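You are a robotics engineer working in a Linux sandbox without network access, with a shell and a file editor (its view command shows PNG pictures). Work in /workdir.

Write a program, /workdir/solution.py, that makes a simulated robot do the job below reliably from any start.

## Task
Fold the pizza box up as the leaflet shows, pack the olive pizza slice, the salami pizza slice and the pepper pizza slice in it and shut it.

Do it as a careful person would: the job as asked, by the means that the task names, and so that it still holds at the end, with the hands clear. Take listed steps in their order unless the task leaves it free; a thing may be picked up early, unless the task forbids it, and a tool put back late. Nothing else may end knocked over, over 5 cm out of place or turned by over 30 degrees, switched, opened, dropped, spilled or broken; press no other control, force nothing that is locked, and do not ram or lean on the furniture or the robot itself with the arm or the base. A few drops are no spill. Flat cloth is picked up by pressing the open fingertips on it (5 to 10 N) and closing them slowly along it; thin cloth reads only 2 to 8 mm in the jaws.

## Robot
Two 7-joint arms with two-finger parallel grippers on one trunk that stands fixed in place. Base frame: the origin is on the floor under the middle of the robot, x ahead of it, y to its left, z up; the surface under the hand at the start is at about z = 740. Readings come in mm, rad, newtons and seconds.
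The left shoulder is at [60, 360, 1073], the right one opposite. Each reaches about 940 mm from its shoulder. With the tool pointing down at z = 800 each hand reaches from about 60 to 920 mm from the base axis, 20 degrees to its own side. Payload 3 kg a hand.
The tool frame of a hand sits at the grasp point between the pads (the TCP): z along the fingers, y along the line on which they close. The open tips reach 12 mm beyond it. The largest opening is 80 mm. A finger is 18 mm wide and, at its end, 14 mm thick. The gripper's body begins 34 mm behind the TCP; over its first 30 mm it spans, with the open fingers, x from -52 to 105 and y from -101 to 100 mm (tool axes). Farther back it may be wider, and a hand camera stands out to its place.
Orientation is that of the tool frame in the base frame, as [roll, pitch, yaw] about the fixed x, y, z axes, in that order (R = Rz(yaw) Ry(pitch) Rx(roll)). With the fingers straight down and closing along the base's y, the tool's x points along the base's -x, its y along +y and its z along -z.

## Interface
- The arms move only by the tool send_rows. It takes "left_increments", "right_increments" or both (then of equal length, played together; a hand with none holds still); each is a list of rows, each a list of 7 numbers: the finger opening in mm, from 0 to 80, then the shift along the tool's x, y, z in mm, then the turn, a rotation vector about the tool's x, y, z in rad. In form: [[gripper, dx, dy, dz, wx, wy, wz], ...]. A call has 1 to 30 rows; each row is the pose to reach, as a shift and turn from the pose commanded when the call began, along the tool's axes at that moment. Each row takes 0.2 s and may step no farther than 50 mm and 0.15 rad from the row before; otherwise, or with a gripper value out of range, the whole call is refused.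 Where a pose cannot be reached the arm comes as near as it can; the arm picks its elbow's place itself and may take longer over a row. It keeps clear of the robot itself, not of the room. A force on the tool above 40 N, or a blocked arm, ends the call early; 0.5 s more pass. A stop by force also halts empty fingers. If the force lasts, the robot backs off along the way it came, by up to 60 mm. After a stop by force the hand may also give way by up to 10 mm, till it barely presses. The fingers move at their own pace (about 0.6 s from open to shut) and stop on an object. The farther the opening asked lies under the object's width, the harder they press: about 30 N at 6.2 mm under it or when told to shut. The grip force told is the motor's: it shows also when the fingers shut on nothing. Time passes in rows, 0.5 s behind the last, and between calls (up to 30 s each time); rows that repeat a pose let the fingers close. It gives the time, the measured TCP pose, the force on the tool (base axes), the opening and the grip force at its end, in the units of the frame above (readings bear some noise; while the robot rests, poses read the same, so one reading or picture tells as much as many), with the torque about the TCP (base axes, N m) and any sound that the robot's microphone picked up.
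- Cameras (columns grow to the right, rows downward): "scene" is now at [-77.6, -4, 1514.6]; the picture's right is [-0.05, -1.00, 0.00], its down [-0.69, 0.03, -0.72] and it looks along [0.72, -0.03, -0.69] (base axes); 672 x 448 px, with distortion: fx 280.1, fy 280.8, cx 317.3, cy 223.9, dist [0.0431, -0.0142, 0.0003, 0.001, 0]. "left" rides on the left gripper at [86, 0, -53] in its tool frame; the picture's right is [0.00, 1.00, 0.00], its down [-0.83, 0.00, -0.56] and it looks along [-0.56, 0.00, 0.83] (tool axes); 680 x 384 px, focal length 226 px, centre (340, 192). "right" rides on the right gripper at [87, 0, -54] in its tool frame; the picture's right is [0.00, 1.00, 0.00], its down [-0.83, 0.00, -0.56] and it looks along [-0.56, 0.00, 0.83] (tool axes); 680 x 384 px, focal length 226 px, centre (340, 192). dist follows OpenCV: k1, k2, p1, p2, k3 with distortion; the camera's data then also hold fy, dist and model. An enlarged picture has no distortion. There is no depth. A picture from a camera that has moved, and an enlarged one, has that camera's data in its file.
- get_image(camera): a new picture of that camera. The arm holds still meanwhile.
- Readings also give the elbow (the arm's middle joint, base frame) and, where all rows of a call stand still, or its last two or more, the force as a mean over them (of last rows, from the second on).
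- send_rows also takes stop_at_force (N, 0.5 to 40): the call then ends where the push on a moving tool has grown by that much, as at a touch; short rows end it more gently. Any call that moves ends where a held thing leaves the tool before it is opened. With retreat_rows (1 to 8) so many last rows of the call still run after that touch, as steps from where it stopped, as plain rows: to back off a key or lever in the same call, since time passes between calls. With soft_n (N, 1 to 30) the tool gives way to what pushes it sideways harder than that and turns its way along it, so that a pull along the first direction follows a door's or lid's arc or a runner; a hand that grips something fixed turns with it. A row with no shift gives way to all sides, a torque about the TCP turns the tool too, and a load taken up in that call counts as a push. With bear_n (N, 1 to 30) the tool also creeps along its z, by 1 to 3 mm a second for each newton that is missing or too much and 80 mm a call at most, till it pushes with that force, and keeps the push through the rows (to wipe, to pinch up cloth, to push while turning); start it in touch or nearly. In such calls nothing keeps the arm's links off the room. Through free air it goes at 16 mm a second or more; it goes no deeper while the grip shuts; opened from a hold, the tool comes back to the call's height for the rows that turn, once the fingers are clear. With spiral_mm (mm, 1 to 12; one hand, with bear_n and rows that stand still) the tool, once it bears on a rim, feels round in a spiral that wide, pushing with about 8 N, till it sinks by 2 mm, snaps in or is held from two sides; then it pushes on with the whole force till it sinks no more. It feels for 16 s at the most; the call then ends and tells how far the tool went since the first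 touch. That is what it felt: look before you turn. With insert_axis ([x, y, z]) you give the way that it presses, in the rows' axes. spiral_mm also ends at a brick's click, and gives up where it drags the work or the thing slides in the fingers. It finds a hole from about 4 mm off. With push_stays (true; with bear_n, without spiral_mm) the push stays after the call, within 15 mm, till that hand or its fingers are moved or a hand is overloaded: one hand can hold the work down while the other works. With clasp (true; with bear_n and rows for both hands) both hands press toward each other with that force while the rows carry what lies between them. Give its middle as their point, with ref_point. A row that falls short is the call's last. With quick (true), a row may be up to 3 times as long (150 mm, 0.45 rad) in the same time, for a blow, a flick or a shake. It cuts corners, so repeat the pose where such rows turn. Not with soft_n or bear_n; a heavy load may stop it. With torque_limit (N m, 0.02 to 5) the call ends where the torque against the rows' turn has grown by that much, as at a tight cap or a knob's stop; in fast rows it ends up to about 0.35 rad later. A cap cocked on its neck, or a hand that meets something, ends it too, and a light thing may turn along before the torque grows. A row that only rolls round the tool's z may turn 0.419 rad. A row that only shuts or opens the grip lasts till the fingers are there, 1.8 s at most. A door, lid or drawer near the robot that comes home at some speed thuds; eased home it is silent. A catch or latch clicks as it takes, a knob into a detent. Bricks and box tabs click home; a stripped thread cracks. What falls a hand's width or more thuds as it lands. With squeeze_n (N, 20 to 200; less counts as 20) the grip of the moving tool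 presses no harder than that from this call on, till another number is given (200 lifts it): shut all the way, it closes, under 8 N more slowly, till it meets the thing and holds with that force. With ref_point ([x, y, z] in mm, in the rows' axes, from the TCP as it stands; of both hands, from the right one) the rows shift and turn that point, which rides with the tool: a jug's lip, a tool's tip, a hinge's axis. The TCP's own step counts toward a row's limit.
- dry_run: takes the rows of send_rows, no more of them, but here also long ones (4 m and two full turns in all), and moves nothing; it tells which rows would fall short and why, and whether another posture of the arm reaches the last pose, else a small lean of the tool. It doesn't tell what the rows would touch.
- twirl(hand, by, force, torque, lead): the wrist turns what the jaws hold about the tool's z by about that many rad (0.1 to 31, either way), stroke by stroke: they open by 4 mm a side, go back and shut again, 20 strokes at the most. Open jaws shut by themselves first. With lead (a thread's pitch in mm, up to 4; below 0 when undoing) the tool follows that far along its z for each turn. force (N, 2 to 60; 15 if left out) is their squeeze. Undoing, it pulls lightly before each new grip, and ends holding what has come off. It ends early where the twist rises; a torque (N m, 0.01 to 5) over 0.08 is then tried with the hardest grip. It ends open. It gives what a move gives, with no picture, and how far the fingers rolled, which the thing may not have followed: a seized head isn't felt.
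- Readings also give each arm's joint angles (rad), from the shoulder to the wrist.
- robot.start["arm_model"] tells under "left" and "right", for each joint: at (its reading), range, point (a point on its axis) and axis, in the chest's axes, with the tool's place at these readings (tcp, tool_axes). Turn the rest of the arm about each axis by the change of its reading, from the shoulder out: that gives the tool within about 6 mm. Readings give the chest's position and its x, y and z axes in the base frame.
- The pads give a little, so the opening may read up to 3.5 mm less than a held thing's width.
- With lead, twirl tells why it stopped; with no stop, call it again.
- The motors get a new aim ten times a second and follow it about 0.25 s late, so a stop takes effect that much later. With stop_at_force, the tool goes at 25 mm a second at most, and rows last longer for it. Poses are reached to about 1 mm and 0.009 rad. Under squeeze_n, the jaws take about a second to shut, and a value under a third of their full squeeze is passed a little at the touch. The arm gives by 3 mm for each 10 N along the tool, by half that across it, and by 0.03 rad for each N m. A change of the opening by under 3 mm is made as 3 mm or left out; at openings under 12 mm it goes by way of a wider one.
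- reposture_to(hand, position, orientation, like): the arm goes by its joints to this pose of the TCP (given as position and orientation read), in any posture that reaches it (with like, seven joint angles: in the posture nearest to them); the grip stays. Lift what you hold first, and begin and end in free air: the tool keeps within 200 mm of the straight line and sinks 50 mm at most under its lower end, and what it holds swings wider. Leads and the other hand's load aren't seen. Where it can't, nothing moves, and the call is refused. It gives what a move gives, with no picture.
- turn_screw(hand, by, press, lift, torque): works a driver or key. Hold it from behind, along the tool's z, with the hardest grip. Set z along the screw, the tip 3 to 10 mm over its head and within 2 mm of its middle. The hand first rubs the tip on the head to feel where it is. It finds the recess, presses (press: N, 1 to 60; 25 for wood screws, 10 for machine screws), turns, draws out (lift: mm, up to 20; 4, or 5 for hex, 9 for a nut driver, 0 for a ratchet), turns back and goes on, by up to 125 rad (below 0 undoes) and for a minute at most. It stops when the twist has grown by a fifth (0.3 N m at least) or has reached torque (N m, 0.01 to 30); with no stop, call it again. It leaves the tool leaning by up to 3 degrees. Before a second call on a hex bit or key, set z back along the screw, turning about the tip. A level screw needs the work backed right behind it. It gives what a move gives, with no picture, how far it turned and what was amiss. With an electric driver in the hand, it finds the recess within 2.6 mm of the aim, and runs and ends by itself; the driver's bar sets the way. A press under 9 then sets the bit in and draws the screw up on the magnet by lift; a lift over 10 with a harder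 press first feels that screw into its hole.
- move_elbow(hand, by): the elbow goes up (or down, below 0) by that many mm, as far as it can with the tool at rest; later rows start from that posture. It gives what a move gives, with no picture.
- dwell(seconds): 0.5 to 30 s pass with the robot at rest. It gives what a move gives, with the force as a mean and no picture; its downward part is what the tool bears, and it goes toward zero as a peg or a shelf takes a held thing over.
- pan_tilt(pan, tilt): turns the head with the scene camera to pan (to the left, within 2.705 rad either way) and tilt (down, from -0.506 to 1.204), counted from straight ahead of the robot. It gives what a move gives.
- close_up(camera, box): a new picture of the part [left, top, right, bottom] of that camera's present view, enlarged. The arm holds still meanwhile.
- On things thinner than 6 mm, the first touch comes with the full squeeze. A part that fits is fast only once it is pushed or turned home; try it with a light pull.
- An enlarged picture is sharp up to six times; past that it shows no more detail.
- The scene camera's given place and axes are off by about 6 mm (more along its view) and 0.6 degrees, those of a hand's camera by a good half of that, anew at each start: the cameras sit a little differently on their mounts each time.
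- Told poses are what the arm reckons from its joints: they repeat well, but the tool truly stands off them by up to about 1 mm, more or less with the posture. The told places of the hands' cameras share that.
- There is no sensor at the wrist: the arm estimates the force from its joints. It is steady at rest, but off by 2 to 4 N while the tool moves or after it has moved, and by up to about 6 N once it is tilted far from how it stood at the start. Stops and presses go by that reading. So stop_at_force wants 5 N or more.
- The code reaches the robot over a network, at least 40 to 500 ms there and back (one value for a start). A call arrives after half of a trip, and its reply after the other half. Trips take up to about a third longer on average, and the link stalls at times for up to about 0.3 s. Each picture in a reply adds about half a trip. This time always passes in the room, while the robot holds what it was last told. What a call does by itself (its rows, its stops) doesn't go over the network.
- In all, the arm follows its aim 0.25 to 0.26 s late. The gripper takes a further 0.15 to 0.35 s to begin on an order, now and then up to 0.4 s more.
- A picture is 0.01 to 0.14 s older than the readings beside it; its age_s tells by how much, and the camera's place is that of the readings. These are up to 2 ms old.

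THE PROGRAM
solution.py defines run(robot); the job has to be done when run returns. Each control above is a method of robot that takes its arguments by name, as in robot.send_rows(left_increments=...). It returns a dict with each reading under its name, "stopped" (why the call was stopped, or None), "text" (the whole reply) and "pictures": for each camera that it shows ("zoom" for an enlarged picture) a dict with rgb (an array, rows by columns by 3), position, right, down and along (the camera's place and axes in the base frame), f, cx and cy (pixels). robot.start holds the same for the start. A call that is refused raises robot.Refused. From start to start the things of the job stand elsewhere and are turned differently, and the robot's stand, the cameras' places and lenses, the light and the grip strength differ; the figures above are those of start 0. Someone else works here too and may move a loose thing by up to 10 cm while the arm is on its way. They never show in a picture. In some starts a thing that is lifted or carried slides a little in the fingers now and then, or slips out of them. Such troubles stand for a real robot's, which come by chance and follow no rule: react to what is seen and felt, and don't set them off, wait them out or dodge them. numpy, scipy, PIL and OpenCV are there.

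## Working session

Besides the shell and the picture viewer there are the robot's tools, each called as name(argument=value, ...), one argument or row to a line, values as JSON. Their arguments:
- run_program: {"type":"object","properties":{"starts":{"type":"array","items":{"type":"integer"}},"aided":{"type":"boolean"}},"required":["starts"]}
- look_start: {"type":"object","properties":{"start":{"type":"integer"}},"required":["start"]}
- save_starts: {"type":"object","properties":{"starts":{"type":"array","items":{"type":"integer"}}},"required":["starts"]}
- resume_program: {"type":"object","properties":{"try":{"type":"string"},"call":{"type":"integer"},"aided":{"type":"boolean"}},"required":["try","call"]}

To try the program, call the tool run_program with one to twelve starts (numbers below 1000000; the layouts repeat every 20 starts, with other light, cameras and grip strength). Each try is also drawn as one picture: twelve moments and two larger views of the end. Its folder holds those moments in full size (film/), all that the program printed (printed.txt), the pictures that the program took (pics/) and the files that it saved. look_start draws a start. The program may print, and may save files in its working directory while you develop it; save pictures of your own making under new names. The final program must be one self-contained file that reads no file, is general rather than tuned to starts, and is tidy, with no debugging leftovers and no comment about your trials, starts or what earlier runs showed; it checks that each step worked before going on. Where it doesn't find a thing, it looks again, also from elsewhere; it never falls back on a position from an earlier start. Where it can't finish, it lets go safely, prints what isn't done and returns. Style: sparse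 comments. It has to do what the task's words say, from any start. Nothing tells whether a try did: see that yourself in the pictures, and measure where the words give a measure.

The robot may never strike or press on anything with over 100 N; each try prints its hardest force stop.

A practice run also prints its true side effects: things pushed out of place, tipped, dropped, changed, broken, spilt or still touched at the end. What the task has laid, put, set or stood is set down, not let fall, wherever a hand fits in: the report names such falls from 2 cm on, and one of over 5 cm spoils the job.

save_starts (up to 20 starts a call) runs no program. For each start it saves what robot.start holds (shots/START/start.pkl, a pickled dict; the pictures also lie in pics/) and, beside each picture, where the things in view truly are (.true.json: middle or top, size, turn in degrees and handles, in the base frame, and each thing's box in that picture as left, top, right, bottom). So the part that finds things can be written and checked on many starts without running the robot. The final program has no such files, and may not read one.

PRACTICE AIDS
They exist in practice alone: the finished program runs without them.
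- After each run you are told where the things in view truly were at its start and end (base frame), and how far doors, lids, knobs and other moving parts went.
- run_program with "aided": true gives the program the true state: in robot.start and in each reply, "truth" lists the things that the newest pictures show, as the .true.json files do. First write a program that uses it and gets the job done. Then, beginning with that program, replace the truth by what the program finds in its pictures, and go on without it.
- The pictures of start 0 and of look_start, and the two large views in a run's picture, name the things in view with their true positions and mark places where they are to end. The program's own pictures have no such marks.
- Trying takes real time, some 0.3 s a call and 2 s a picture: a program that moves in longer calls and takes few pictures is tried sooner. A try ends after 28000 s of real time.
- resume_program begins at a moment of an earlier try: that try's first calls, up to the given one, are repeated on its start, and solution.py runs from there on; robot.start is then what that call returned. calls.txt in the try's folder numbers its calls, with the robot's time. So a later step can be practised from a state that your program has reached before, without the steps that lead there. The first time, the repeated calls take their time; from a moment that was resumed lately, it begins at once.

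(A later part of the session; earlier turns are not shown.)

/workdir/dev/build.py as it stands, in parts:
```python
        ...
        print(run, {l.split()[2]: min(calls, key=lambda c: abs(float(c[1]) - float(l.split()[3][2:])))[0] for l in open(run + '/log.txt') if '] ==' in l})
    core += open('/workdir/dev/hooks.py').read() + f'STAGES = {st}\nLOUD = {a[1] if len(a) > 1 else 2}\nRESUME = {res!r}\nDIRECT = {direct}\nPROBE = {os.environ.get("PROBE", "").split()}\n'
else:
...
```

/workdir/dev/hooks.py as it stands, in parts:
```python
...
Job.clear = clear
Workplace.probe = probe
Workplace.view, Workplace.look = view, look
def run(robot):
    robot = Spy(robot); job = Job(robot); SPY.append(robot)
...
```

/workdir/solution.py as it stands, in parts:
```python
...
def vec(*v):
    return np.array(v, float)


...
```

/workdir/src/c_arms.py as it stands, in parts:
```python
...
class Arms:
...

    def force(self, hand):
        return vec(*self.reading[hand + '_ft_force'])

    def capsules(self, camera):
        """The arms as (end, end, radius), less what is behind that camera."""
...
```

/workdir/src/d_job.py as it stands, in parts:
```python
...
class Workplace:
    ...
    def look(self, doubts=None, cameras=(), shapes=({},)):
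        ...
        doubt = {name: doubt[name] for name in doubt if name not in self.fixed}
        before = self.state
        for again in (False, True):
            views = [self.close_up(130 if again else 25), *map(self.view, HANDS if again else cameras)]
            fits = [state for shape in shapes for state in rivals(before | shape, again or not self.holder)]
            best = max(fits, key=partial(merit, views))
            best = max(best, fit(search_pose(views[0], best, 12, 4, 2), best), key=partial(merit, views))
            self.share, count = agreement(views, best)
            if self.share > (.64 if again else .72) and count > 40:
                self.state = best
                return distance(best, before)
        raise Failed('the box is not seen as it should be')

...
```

View /workdir/m.png

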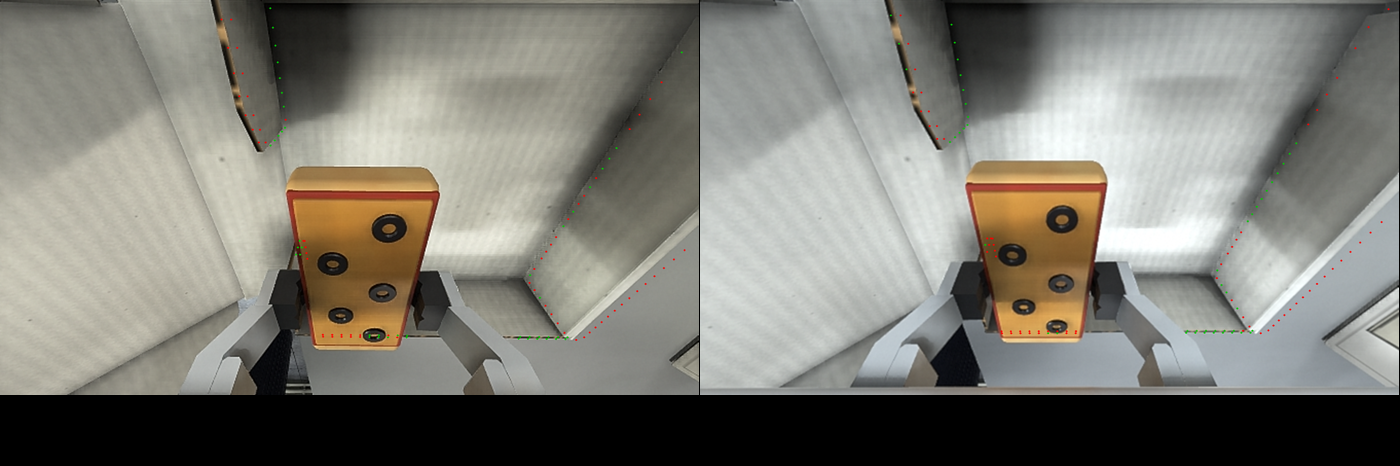

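```bash
cd /workdir && sed -i 's/(.64 if again else .72)/(.58 if again else .68)/' src/d_job.py && python3 dev/build.py final && awk 'length>130{print FILENAME": "FNR}' solution.py; python3 - <<'E'
import ast,re
s=open('/workdir/solution.py').read(); t=ast.parse(s)
names=[n.name for n in ast.walk(t) if isinstance(n,(ast.FunctionDef,ast.ClassDef))]+[x.id for n in t.body if isinstance(n,ast.Assign) for tg in n.targets for x in ast.walk(tg) if isinstance(x,ast.Name)]
print([n for n in names if len(re.findall(r'\b'+n+r'\b',s))<2])
E
grep -n "#" solution.py | cut -c1-140; cp solution.py bak/final073.py; rm -rf bak/src073; cp -r src bak/src073
```

```text
['run', 'force']
17:HALF = 1.5  # half the card's thickness
66:# ---------------------------------------------------------------- the card
160:# ---------------------------------------------------------------- seeing
391:SLICE = vec(52, 24, 7)  # half its length, width and height
475:# ---------------------------------------------------------------- moving
579:# ---------------------------------------------------------------- the job
958:            # Easing off lets an ear that was swept inwards spring back against the front wall.
1269:# What each step does, the angles that are in doubt after it has failed, and the shapes that the box may then have.
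```

```bash
cd /workdir && python3 - <<'E'
s=open('src/c_arms.py').read()
a="""    def force(self, hand):
        return vec(*self.reading[hand + '_ft_force'])

"""
assert a in s; open('src/c_arms.py','w').write(s.replace(a,''))
s=open('dev/hooks.py').read()
open('dev/hooks.py','w').write(s.replace("Workplace.probe = probe\n","Workplace.probe = probe\nArms.force = lambda self, hand: vec(*self.reading[hand + '_ft_force'])\n"))
E
python3 dev/build.py final && cp solution.py bak/final073.py && python3 -c "import solution; print(solution.run)"
```

```text
<function run at 0x7fa08e89b100>
```

run_program(
  starts=[1000,2101,3202,4303,5404,6505],
)

```text
start 1000: the program ran to its end; ended at 730 s after 276 calls; force stops 0; side effects: none; picture: runs/073_start1000/film.png
truly, at the start (base frame, mm): pizza box middle [696.0, -176.0, 741.0], turned -169.0 degrees; olive pizza slice middle [666.0, 205.0, 753.0], turned -103.0 degrees; pizza box inside top [697.0, -178.0, 743.0], turned -169.0 degrees; salami pizza slice middle [748.0, 191.0, 753.0], turned -100.0 degrees; pepper pizza slice middle [831.0, 177.0, 753.0], turned -97.0 degrees; pizza box right side middle [572.0, -200.0, 741.0], turned to 0.0 degrees (shut 90.0, open 0.0); pizza box right back ear middle [596.0, -330.0, 741.0], turned to 0.0 degrees (shut 90.0, open 0.0); pizza box right front ear middle [547.0, -70.0, 741.0], turned to -0.0 degrees (shut 90.0, open 0.0); pizza box back wall middle [721.0, -306.0, 741.0], turned to -0.0 degrees (shut 90.0, open 0.0); pizza tray middle [748.0, 191.0, 745.0], turned -100.0 degrees; pizza box right lid wing middle [630.0, -456.0, 741.0], turned to 0.0 degrees (shut 90.0, open 0.0); pizza box inner wall middle [661.0, 10.0, 741.0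], turned to 0.0 degrees (shut 90.0, open 0.0); pizza box front wall middle [672.0, -46.0, 741.0], turned to -0.0 degrees (shut 90.0, open 0.0); pizza box wall top middle [666.0, -18.0, 741.0], turned to -0.0 degrees (shut 90.0, open 0.0); pizza box lid middle [745.0, -431.0, 741.0], turned to 0.0 degrees (shut 90.0, open 0.0); pizza box left side middle [821.0, -152.0, 741.0], turned to 0.0 degrees (shut 90.0, open 0.0)
truly, at the end (base frame, mm): pizza box middle [695.0, -46.0, 741.0], turned 90.0 degrees; olive pizza slice middle [637.0, -48.0, 752.0], turned -90.0 degrees; salami pizza slice middle [727.0, -88.0, 752.0], turned 0.0 degrees; pepper pizza slice middle [727.0, -8.0, 752.0], turned 0.0 degrees; pizza box right back ear middle [591.0, 26.0, 767.0], turned to 90.0 degrees (shut 90.0, open 0.0); tea towel middle [382.0, 700.0, 853.0], its own corners [[496.0, 867.0, 851.0], [491.0, 865.0, 853.0], [493.0, 858.0, 854.0], [492.0, 853.0, 856.0]], 26% lying open; pizza tray middle [756.0, 190.0, 745.0], turned -99.0 degrees
truly, parts that move: pizza box right side turns from 90 (shut) to 0 (open) degrees: 0 at the start, 0 to 90 on the way, 89.2 at the end; pizza box right back ear turns from 90 (shut) to 0 (open) degrees: 0 at the start, 0 to 150.8 on the way, 90 at the end; pizza box right front ear turns from 90 (shut) to 0 (open) degrees: -0 at the start, -0.6 to 146.1 on the way, 89.6 at the end; pizza box back wall turns from 90 (shut) to 0 (open) degrees: -0 at the start, -3.5 to 90.5 on the way, 90.5 at the end; pizza box right lid wing turns from 90 (shut) to 0 (open) degrees: 0 at the start, 0 to 94.4 on the way, 87.8 at the end; pizza box inner wall turns from 90 (shut) to 0 (open) degrees: 0 at the start, 0 to 109.1 on the way, 93 at the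 end; pizza box front wall turns from 90 (shut) to 0 (open) degrees: -0 at the start, -0.4 to 90.9 on the way, 89.4 at the end; pizza box wall top turns from 90 (shut) to 0 (open) degrees: -0 at the start, -0 to 96.8 on the way, 86.2 at the end
pack: the slice is no longer in the fingers
The box is folded, packed and shut.

start 2101: the program ran to its end; ended at 635 s after 287 calls; force stops 0; side effects: none; picture: runs/073_start2101/film.png
truly, at the start (base frame, mm): pizza box middle [719.0, -122.0, 741.0], turned -176.0 degrees; olive pizza slice middle [859.0, 281.0, 753.0], turned 123.0 degrees; pizza box inside top [719.0, -124.0, 743.0], turned -176.0 degrees; salami pizza slice middle [791.0, 232.0, 753.0], turned 126.0 degrees; pepper pizza slice middle [723.0, 183.0, 753.0], turned 129.0 degrees; pizza box right side middle [592.0, -131.0, 741.0], turned to 0.0 degrees (shut 90.0, open 0.0); pizza box right back ear middle [601.0, -262.0, 741.0], turned to 0.0 degrees (shut 90.0, open 0.0); pizza box back wall middle [728.0, -254.0, 741.0], turned to -0.0 degrees (shut 90.0, open 0.0); pizza box right front ear middle [583.0, 2.0, 741.0], turned to -0.0 degrees (shut 90.0, open 0.0); pizza box right lid wing middle [620.0, -392.0, 741.0], turned to 0.0 degrees (shut 90.0, open 0.0); pizza box front wall middle [710.0, 10.0, 741.0], turned to -0.0 degrees (shut 90.0, open 0.0); pizza box lid middle [737.0, -381.0, 741.0], turned to 0.0 degrees (shut 90.0, open 0.0); pizza box wall top middle [708.0, 39.0, 741.0], turned to -0.0 degrees (shut 90.0, open 0.0); pizza tray middle [791.0, 232.0, 745.0], turned 126.0 degrees; pizza box inner wall middle [706.0, 67.0, 741.0], turned to 0.0 degrees (shut 90.0, open 0.0); pizza box left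 side middle [846.0, -113.0, 741.0], turned to 0.0 degrees (shut 90.0, open 0.0)
truly, at the end (base frame, mm): pizza box middle [694.0, -46.0, 741.0], turned 90.0 degrees; olive pizza slice middle [637.0, -45.0, 752.0], turned 90.0 degrees; pizza box inside top [693.0, -46.0, 743.0], turned 90.0 degrees; salami pizza slice middle [725.0, -88.0, 752.0], turned -180.0 degrees; pepper pizza slice middle [725.0, -8.0, 752.0], turned -180.0 degrees; pizza box left back ear middle [592.0, -120.0, 767.0], turned to 90.0 degrees (shut 90.0, open 0.0); pizza box right back ear middle [591.0, 27.0, 767.0], turned to 90.0 degrees (shut 90.0, open 0.0); tea towel middle [382.0, 700.0, 853.0], its own corners [[496.0, 867.0, 851.0], [491.0, 865.0, 853.0], [493.0, 858.0, 854.0], [492.0, 853.0, 856.0]], 26% lying open
truly, parts that move: pizza box right side turns from 90 (shut) to 0 (open) degrees: 0 at the start, 0 to 89.8 on the way, 89.2 at the end; pizza box right back ear turns from 90 (shut) to 0 (open) degrees: 0 at the start, 0 to 150.8 on the way, 90 at the end; pizza box back wall turns from 90 (shut) to 0 (open) degrees: -0 at the start, -3.5 to 90.3 on the way, 90.3 at the end; pizza box right front ear turns from 90 (shut) to 0 (open) degrees: -0 at the start, -0.3 to 146 on the way, 89.6 at the end; pizza box right lid wing turns from 90 (shut) to 0 (open) degrees: 0 at the start, 0 to 95 on the way, 87.8 at the end; pizza box front wall turns from 90 (shut) to 0 (open) degrees: -0 at the start, -0.6 to 91.2 on the way, 89.4 at the end; pizza box lid turns from 90 (shut) to 0 (open) degrees: 0 at the start, -2 to 89.5 on the way, 89.5 at the end; pizza box wall top turns from 90 (shut) to 0 (open) degrees: -0 at the start, -0 to 92.1 on the way, 87.9 at the end
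pack: the slice is no longer in the fingers
The box is folded, packed and shut.

start 3202: the program ran to its end; ended at 606 s after 267 calls; force stops 0; side effects: none; picture: runs/073_start3202/film.png
truly, at the start (base frame, mm): pizza box middle [661.0, -41.0, 741.0], turned 162.0 degrees; olive pizza slice middle [870.0, 467.0, 753.0], turned 146.0 degrees; pizza box inside top [661.0, -43.0, 743.0], turned 162.0 degrees; salami pizza slice middle [826.0, 395.0, 753.0], turned 149.0 degrees; pepper pizza slice middle [782.0, 323.0, 753.0], turned 152.0 degrees; pizza box back wall middle [620.0, -167.0, 741.0], turned to -0.0 degrees (shut 90.0, open 0.0); pizza box left back ear middle [741.0, -206.0, 741.0], turned to 0.0 degrees (shut 90.0, open 0.0); pizza box left side middle [782.0, -81.0, 741.0], turned to 0.0 degrees (shut 90.0, open 0.0); pizza box right back ear middle [500.0, -127.0, 741.0], turned to 0.0 degrees (shut 90.0, open 0.0); pizza box right side middle [540.0, -2.0, 741.0], turned to 0.0 degrees (shut 90.0, open 0.0); pizza box lid middle [581.0, -288.0, 741.0], turned to -0.0 degrees (shut 90.0, open 0.0); pizza box front wall middle [702.0, 84.0, 741.0], turned to -0.0 degrees (shut 90.0, open 0.0); pizza box left lid wing middle [691.0, -328.0, 741.0], turned to 0.0 degrees (shut 90.0, open 0.0); pizza box left front ear middle [823.0, 45.0, 741.0], turned to -0.0 degrees (shut 90.0, open 0.0); pizza tray middle [826.0, 395.0, 745.0], turned 149.0 degrees; pizza box wall top middle [711.0, 112.0, 741.0], turned to -0.0 degrees (shut 90.0, open 0.0)
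truly, at the end (base frame, mm): pizza box middle [691.0, -43.0, 741.0], turned 91.0 degrees; olive pizza slice middle [633.0, -41.0, 752.0], turned 91.0 degrees; pizza box inside top [689.0, -43.0, 743.0], turned 91.0 degrees; salami pizza slice middle [722.0, -82.0, 752.0], turned -179.0 degrees; pepper pizza slice middle [723.0, -2.0, 752.0], turned -179.0 degrees; pizza box right back ear middle [587.0, 29.0, 767.0], turned to 90.0 degrees (shut 90.0, open 0.0); pizza box left back ear middle [589.0, -118.0, 767.0], turned to 90.0 degrees (shut 90.0, open 0.0); pizza box right lid wing middle [688.0, 55.0, 772.0], turned to 87.8 degrees (shut 90.0, open 0.0)
truly, parts that move: pizza box back wall turns from 90 (shut) to 0 (open) degrees: -0 at the start, -3.9 to 90.1 on the way, 90.1 at the end; pizza box left back ear turns from 90 (shut) to 0 (open) degrees: 0 at the start, -32.8 to 150.9 on the way, 90 at the end; pizza box left side turns from 90 (shut) to 0 (open) degrees: 0 at the start, 0 to 150 on the way, 89.2 at the end; pizza box right back ear turns from 90 (shut) to 0 (open) degrees: 0 at the start, 0 to 150.7 on the way, 90 at the end; pizza box right side turns from 90 (shut) to 0 (open) degrees: 0 at the start, 0 to 90 on the way, 89.2 at the end; pizza box lid turns from 90 (shut) to 0 (open) degrees: -0 at the start, -2.1 to 89.7 on the way, 89.7 at the end; pizza box front wall turns from 90 (shut) to 0 (open) degrees: -0 at the start, -1.5 to 90.9 on the way, 89.4 at the end; pizza box left lid wing turns from 90 (shut) to 0 (open) degrees: 0 at the start, 0 to 95.6 on the way, 87.8 at the end
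The box is folded, packed and shut.

start 4303: the program ran to its end; ended at 634 s after 265 calls; force stops 0; side effects: none; picture: runs/073_start4303/film.png
truly, at the start (base frame, mm): pizza box middle [677.0, 13.0, 741.0], turned 164.0 degrees; olive pizza slice middle [768.0, 315.0, 753.0], turned 67.0 degrees; pizza box inside top [676.0, 11.0, 743.0], turned 164.0 degrees; salami pizza slice middle [689.0, 343.0, 753.0], turned 70.0 degrees; pepper pizza slice middle [609.0, 371.0, 753.0], turned 73.0 degrees; pizza box right back ear middle [518.0, -79.0, 741.0], turned to 0.0 degrees (shut 90.0, open 0.0); pizza tray middle [689.0, 343.0, 745.0], turned 70.0 degrees; pizza box right side middle [554.0, 48.0, 741.0], turned to 0.0 degrees (shut 90.0, open 0.0); pizza box right lid wing middle [491.0, -207.0, 741.0], turned to 0.0 degrees (shut 90.0, open 0.0); pizza box right front ear middle [591.0, 175.0, 741.0], turned to -0.0 degrees (shut 90.0, open 0.0); pizza box back wall middle [640.0, -114.0, 741.0], turned to -0.0 degrees (shut 90.0, open 0.0); pizza box inner wall middle [729.0, 195.0, 741.0], turned to 0.0 degrees (shut 90.0, open 0.0); pizza box lid middle [604.0, -236.0, 741.0], turned to 0.0 degrees (shut 90.0, open 0.0); pizza box wall top middle [721.0, 167.0, 741.0], turned to -0.0 degrees (shut 90.0, open 0.0); pizza box front wall middle [713.0, 140.0, 741.0], turned to -0.0 degrees (shut 90.0, open 0.0)
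truly, at the end (base frame, mm): pizza box middle [692.0, -46.0, 741.0], turned 89.0 degrees; olive pizza slice middle [633.0, -46.0, 752.0], turned 90.0 degrees; pizza box inside top [690.0, -46.0, 743.0], turned 89.0 degrees; salami pizza slice middle [722.0, -87.0, 752.0], turned 179.0 degrees; pepper pizza slice middle [707.0, -8.0, 761.0], turned 179.0 degrees; pizza tray middle [689.0, 343.0, 745.0], turned 70.0 degrees; pizza box right back ear middle [590.0, 29.0, 767.0], turned to 90.0 degrees (shut 90.0, open 0.0); pizza box left back ear middle [588.0, -118.0, 767.0], turned to 90.0 degrees (shut 90.0, open 0.0)
truly, parts that move: pizza box right back ear turns from 90 (shut) to 0 (open) degrees: 0 at the start, -0.1 to 151 on the way, 90 at the end; pizza box right side turns from 90 (shut) to 0 (open) degrees: 0 at the start, 0 to 89.4 on the way, 89.2 at the end; pizza box right lid wing turns from 90 (shut) to 0 (open) degrees: 0 at the start, 0 to 94 on the way, 87.8 at the end; pizza box right front ear turns from 90 (shut) to 0 (open) degrees: -0 at the start, -0.3 to 146.2 on the way, 89.6 at the end; pizza box back wall turns from 90 (shut) to 0 (open) degrees: -0 at the start, -3.6 to 90.3 on the way, 90.3 at the end; pizza box inner wall turns from 90 (shut) to 0 (open) degrees: 0 at the start, 0 to 101.9 on the way, 89.8 at the end; pizza box lid turns from 90 (shut) to 0 (open) degrees: 0 at the start, -2 to 89.7 on the way, 89.7 at the end; pizza box wall top turns from 90 (shut) to 0 (open) degrees: -0 at the start, -0 to 93.5 on the way, 89.4 at the end
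The box is folded, packed and shut.

start 5404: the program ran to its end; ended at 615 s after 243 calls; force stops 0; side effects: none; picture: runs/073_start5404/film.png
truly, at the start (base frame, mm): pizza box middle [702.0, -37.0, 741.0], turned 172.0 degrees; olive pizza slice middle [778.0, 302.0, 753.0], turned 3.0 degrees; pizza box inside top [702.0, -39.0, 743.0], turned 172.0 degrees; salami pizza slice middle [769.0, 385.0, 753.0], turned 6.0 degrees; pepper pizza slice middle [760.0, 469.0, 753.0], turned 9.0 degrees; pizza box right side middle [576.0, -19.0, 741.0], turned to 0.0 degrees (shut 90.0, open 0.0); pizza box right back ear middle [557.0, -149.0, 741.0], turned to 0.0 degrees (shut 90.0, open 0.0); pizza box right front ear middle [595.0, 112.0, 741.0], turned to -0.0 degrees (shut 90.0, open 0.0); pizza box back wall middle [683.0, -168.0, 741.0], turned to -0.0 degrees (shut 90.0, open 0.0); pizza box right lid wing middle [548.0, -280.0, 741.0], turned to 0.0 degrees (shut 90.0, open 0.0); pizza box front wall middle [721.0, 94.0, 741.0], turned to -0.0 degrees (shut 90.0, open 0.0); pizza box wall top middle [725.0, 123.0, 741.0], turned to -0.0 degrees (shut 90.0, open 0.0); pizza box lid middle [665.0, -293.0, 741.0], turned to 0.0 degrees (shut 90.0, open 0.0); pizza box inner wall middle [729.0, 151.0, 741.0], turned to 0.0 degrees (shut 90.0, open 0.0); pizza box left side middle [828.0, -55.0, 741.0], turned to 0.0 degrees (shut 90.0, open 0.0); pizza tray middle [769.0, 385.0, 745.0], turned 6.0 degrees
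truly, at the end (base frame, mm): pizza box middle [703.0, -43.0, 741.0], turned 91.0 degrees; pizza tray middle [769.0, 385.0, 745.0], turned 6.0 degrees
truly, parts that move: pizza box right side turns from 90 (shut) to 0 (open) degrees: 0 at the start, 0 to 89.9 on the way, 89.2 at the end; pizza box right back ear turns from 90 (shut) to 0 (open) degrees: 0 at the start, 0 to 150.5 on the way, 90 at the end; pizza box right front ear turns from 90 (shut) to 0 (open) degrees: -0 at the start, -0 to 146 on the way, 89.6 at the end; pizza box back wall turns from 90 (shut) to 0 (open) degrees: -0 at the start, -3.9 to 90.5 on the way, 90.5 at the end; pizza box right lid wing turns from 90 (shut) to 0 (open) degrees: 0 at the start, 0 to 95 on the way, 87.8 at the end; pizza box front wall turns from 90 (shut) to 0 (open) degrees: -0 at the start, -0 to 90.8 on the way, 89.4 at the end; pizza box wall top turns from 90 (shut) to 0 (open) degrees: -0 at the start, -0 to 97.2 on the way, 88 at the end; pizza box lid turns from 90 (shut) to 0 (open) degrees: 0 at the start, -2.5 to 90 on the way, 90 at the end
The box is folded, packed and shut.

start 6505: the program ran to its end; ended at 592 s after 261 calls; force stops 0; side effects: none; picture: runs/073_start6505/film.png
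truly, at the start (base frame, mm): pizza box middle [653.0, 34.0, 741.0], turned -174.0 degrees; olive pizza slice middle [787.0, 383.0, 753.0], turned -137.0 degrees; pizza box inside top [654.0, 32.0, 743.0], turned -174.0 degrees; salami pizza slice middle [848.0, 325.0, 753.0], turned -134.0 degrees; pepper pizza slice middle [909.0, 267.0, 753.0], turned -131.0 degrees; pizza box right back ear middle [541.0, -110.0, 741.0], turned to 0.0 degrees (shut 90.0, open 0.0); pizza box right side middle [527.0, 21.0, 741.0], turned to 0.0 degrees (shut 90.0, open 0.0); pizza box back wall middle [667.0, -97.0, 741.0], turned to -0.0 degrees (shut 90.0, open 0.0); pizza box right lid wing middle [564.0, -239.0, 741.0], turned to 0.0 degrees (shut 90.0, open 0.0); pizza box right front ear middle [513.0, 153.0, 741.0], turned to -0.0 degrees (shut 90.0, open 0.0); pizza box lid middle [680.0, -224.0, 741.0], turned to 0.0 degrees (shut 90.0, open 0.0); pizza box inner wall middle [634.0, 223.0, 741.0], turned to 0.0 degrees (shut 90.0, open 0.0); pizza box front wall middle [640.0, 166.0, 741.0], turned to -0.0 degrees (shut 90.0, open 0.0); pizza box wall top middle [637.0, 194.0, 741.0], turned to -0.0 degrees (shut 90.0, open 0.0); pizza box left back ear middle [793.0, -84.0, 741.0], turned to 0.0 degrees (shut 90.0, open 0.0); pizza box left side middle [780.0, 47.0, 741.0], turned to 0.0 degrees (shut 90.0, open 0.0)
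truly, at the end (base frame, mm): pizza box middle [689.0, -40.0, 741.0], turned 90.0 degrees; olive pizza slice middle [630.0, -40.0, 752.0], turned 90.0 degrees; salami pizza slice middle [722.0, -80.0, 752.0], turned 0.0 degrees; pepper pizza slice middle [724.0, 0.0, 752.0], turned 0.0 degrees; pizza box right back ear middle [585.0, 33.0, 767.0], turned to 90.0 degrees (shut 90.0, open 0.0); pizza box right lid wing middle [687.0, 58.0, 772.0], turned to 87.8 degrees (shut 90.0, open 0.0); pizza box right side middle [688.0, 62.0, 767.0], turned to 89.2 degrees (shut 90.0, open 0.0)
truly, parts that move: pizza box right back ear turns from 90 (shut) to 0 (open) degrees: 0 at the start, 0 to 150.9 on the way, 90 at the end; pizza box right side turns from 90 (shut) to 0 (open) degrees: 0 at the start, 0 to 90 on the way, 89.2 at the end; pizza box back wall turns from 90 (shut) to 0 (open) degrees: -0 at the start, -4 to 90.4 on the way, 90.4 at the end; pizza box right lid wing turns from 90 (shut) to 0 (open) degrees: 0 at the start, 0 to 94.9 on the way, 87.8 at the end; pizza box right front ear turns from 90 (shut) to 0 (open) degrees: -0 at the start, -0.4 to 145.9 on the way, 89.6 at the end; pizza box lid turns from 90 (shut) to 0 (open) degrees: 0 at the start, -2.2 to 89.6 on the way, 89.6 at the end; pizza box inner wall turns from 90 (shut) to 0 (open) degrees: 0 at the start, 0 to 108 on the way, 90.9 at the end; pizza box front wall turns from 90 (shut) to 0 (open) degrees: -0 at the start, -1.1 to 90.7 on the way, 89.4 at the end
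The box is folded, packed and shut.
```

```bash
cd /workdir && ls && wc -l src/*.py solution.py
```

```text
__pycache__
bak
dev
lay.py
m.png
m0.png
m18.png
m2.png
pics
runs
shots
solution.py
src
start0
   157 src/a_geom.py
   230 src/b_see.py
    85 src/b_slices.py
   101 src/c_arms.py
   747 src/d_job.py
  1308 solution.py
  2628 total
```

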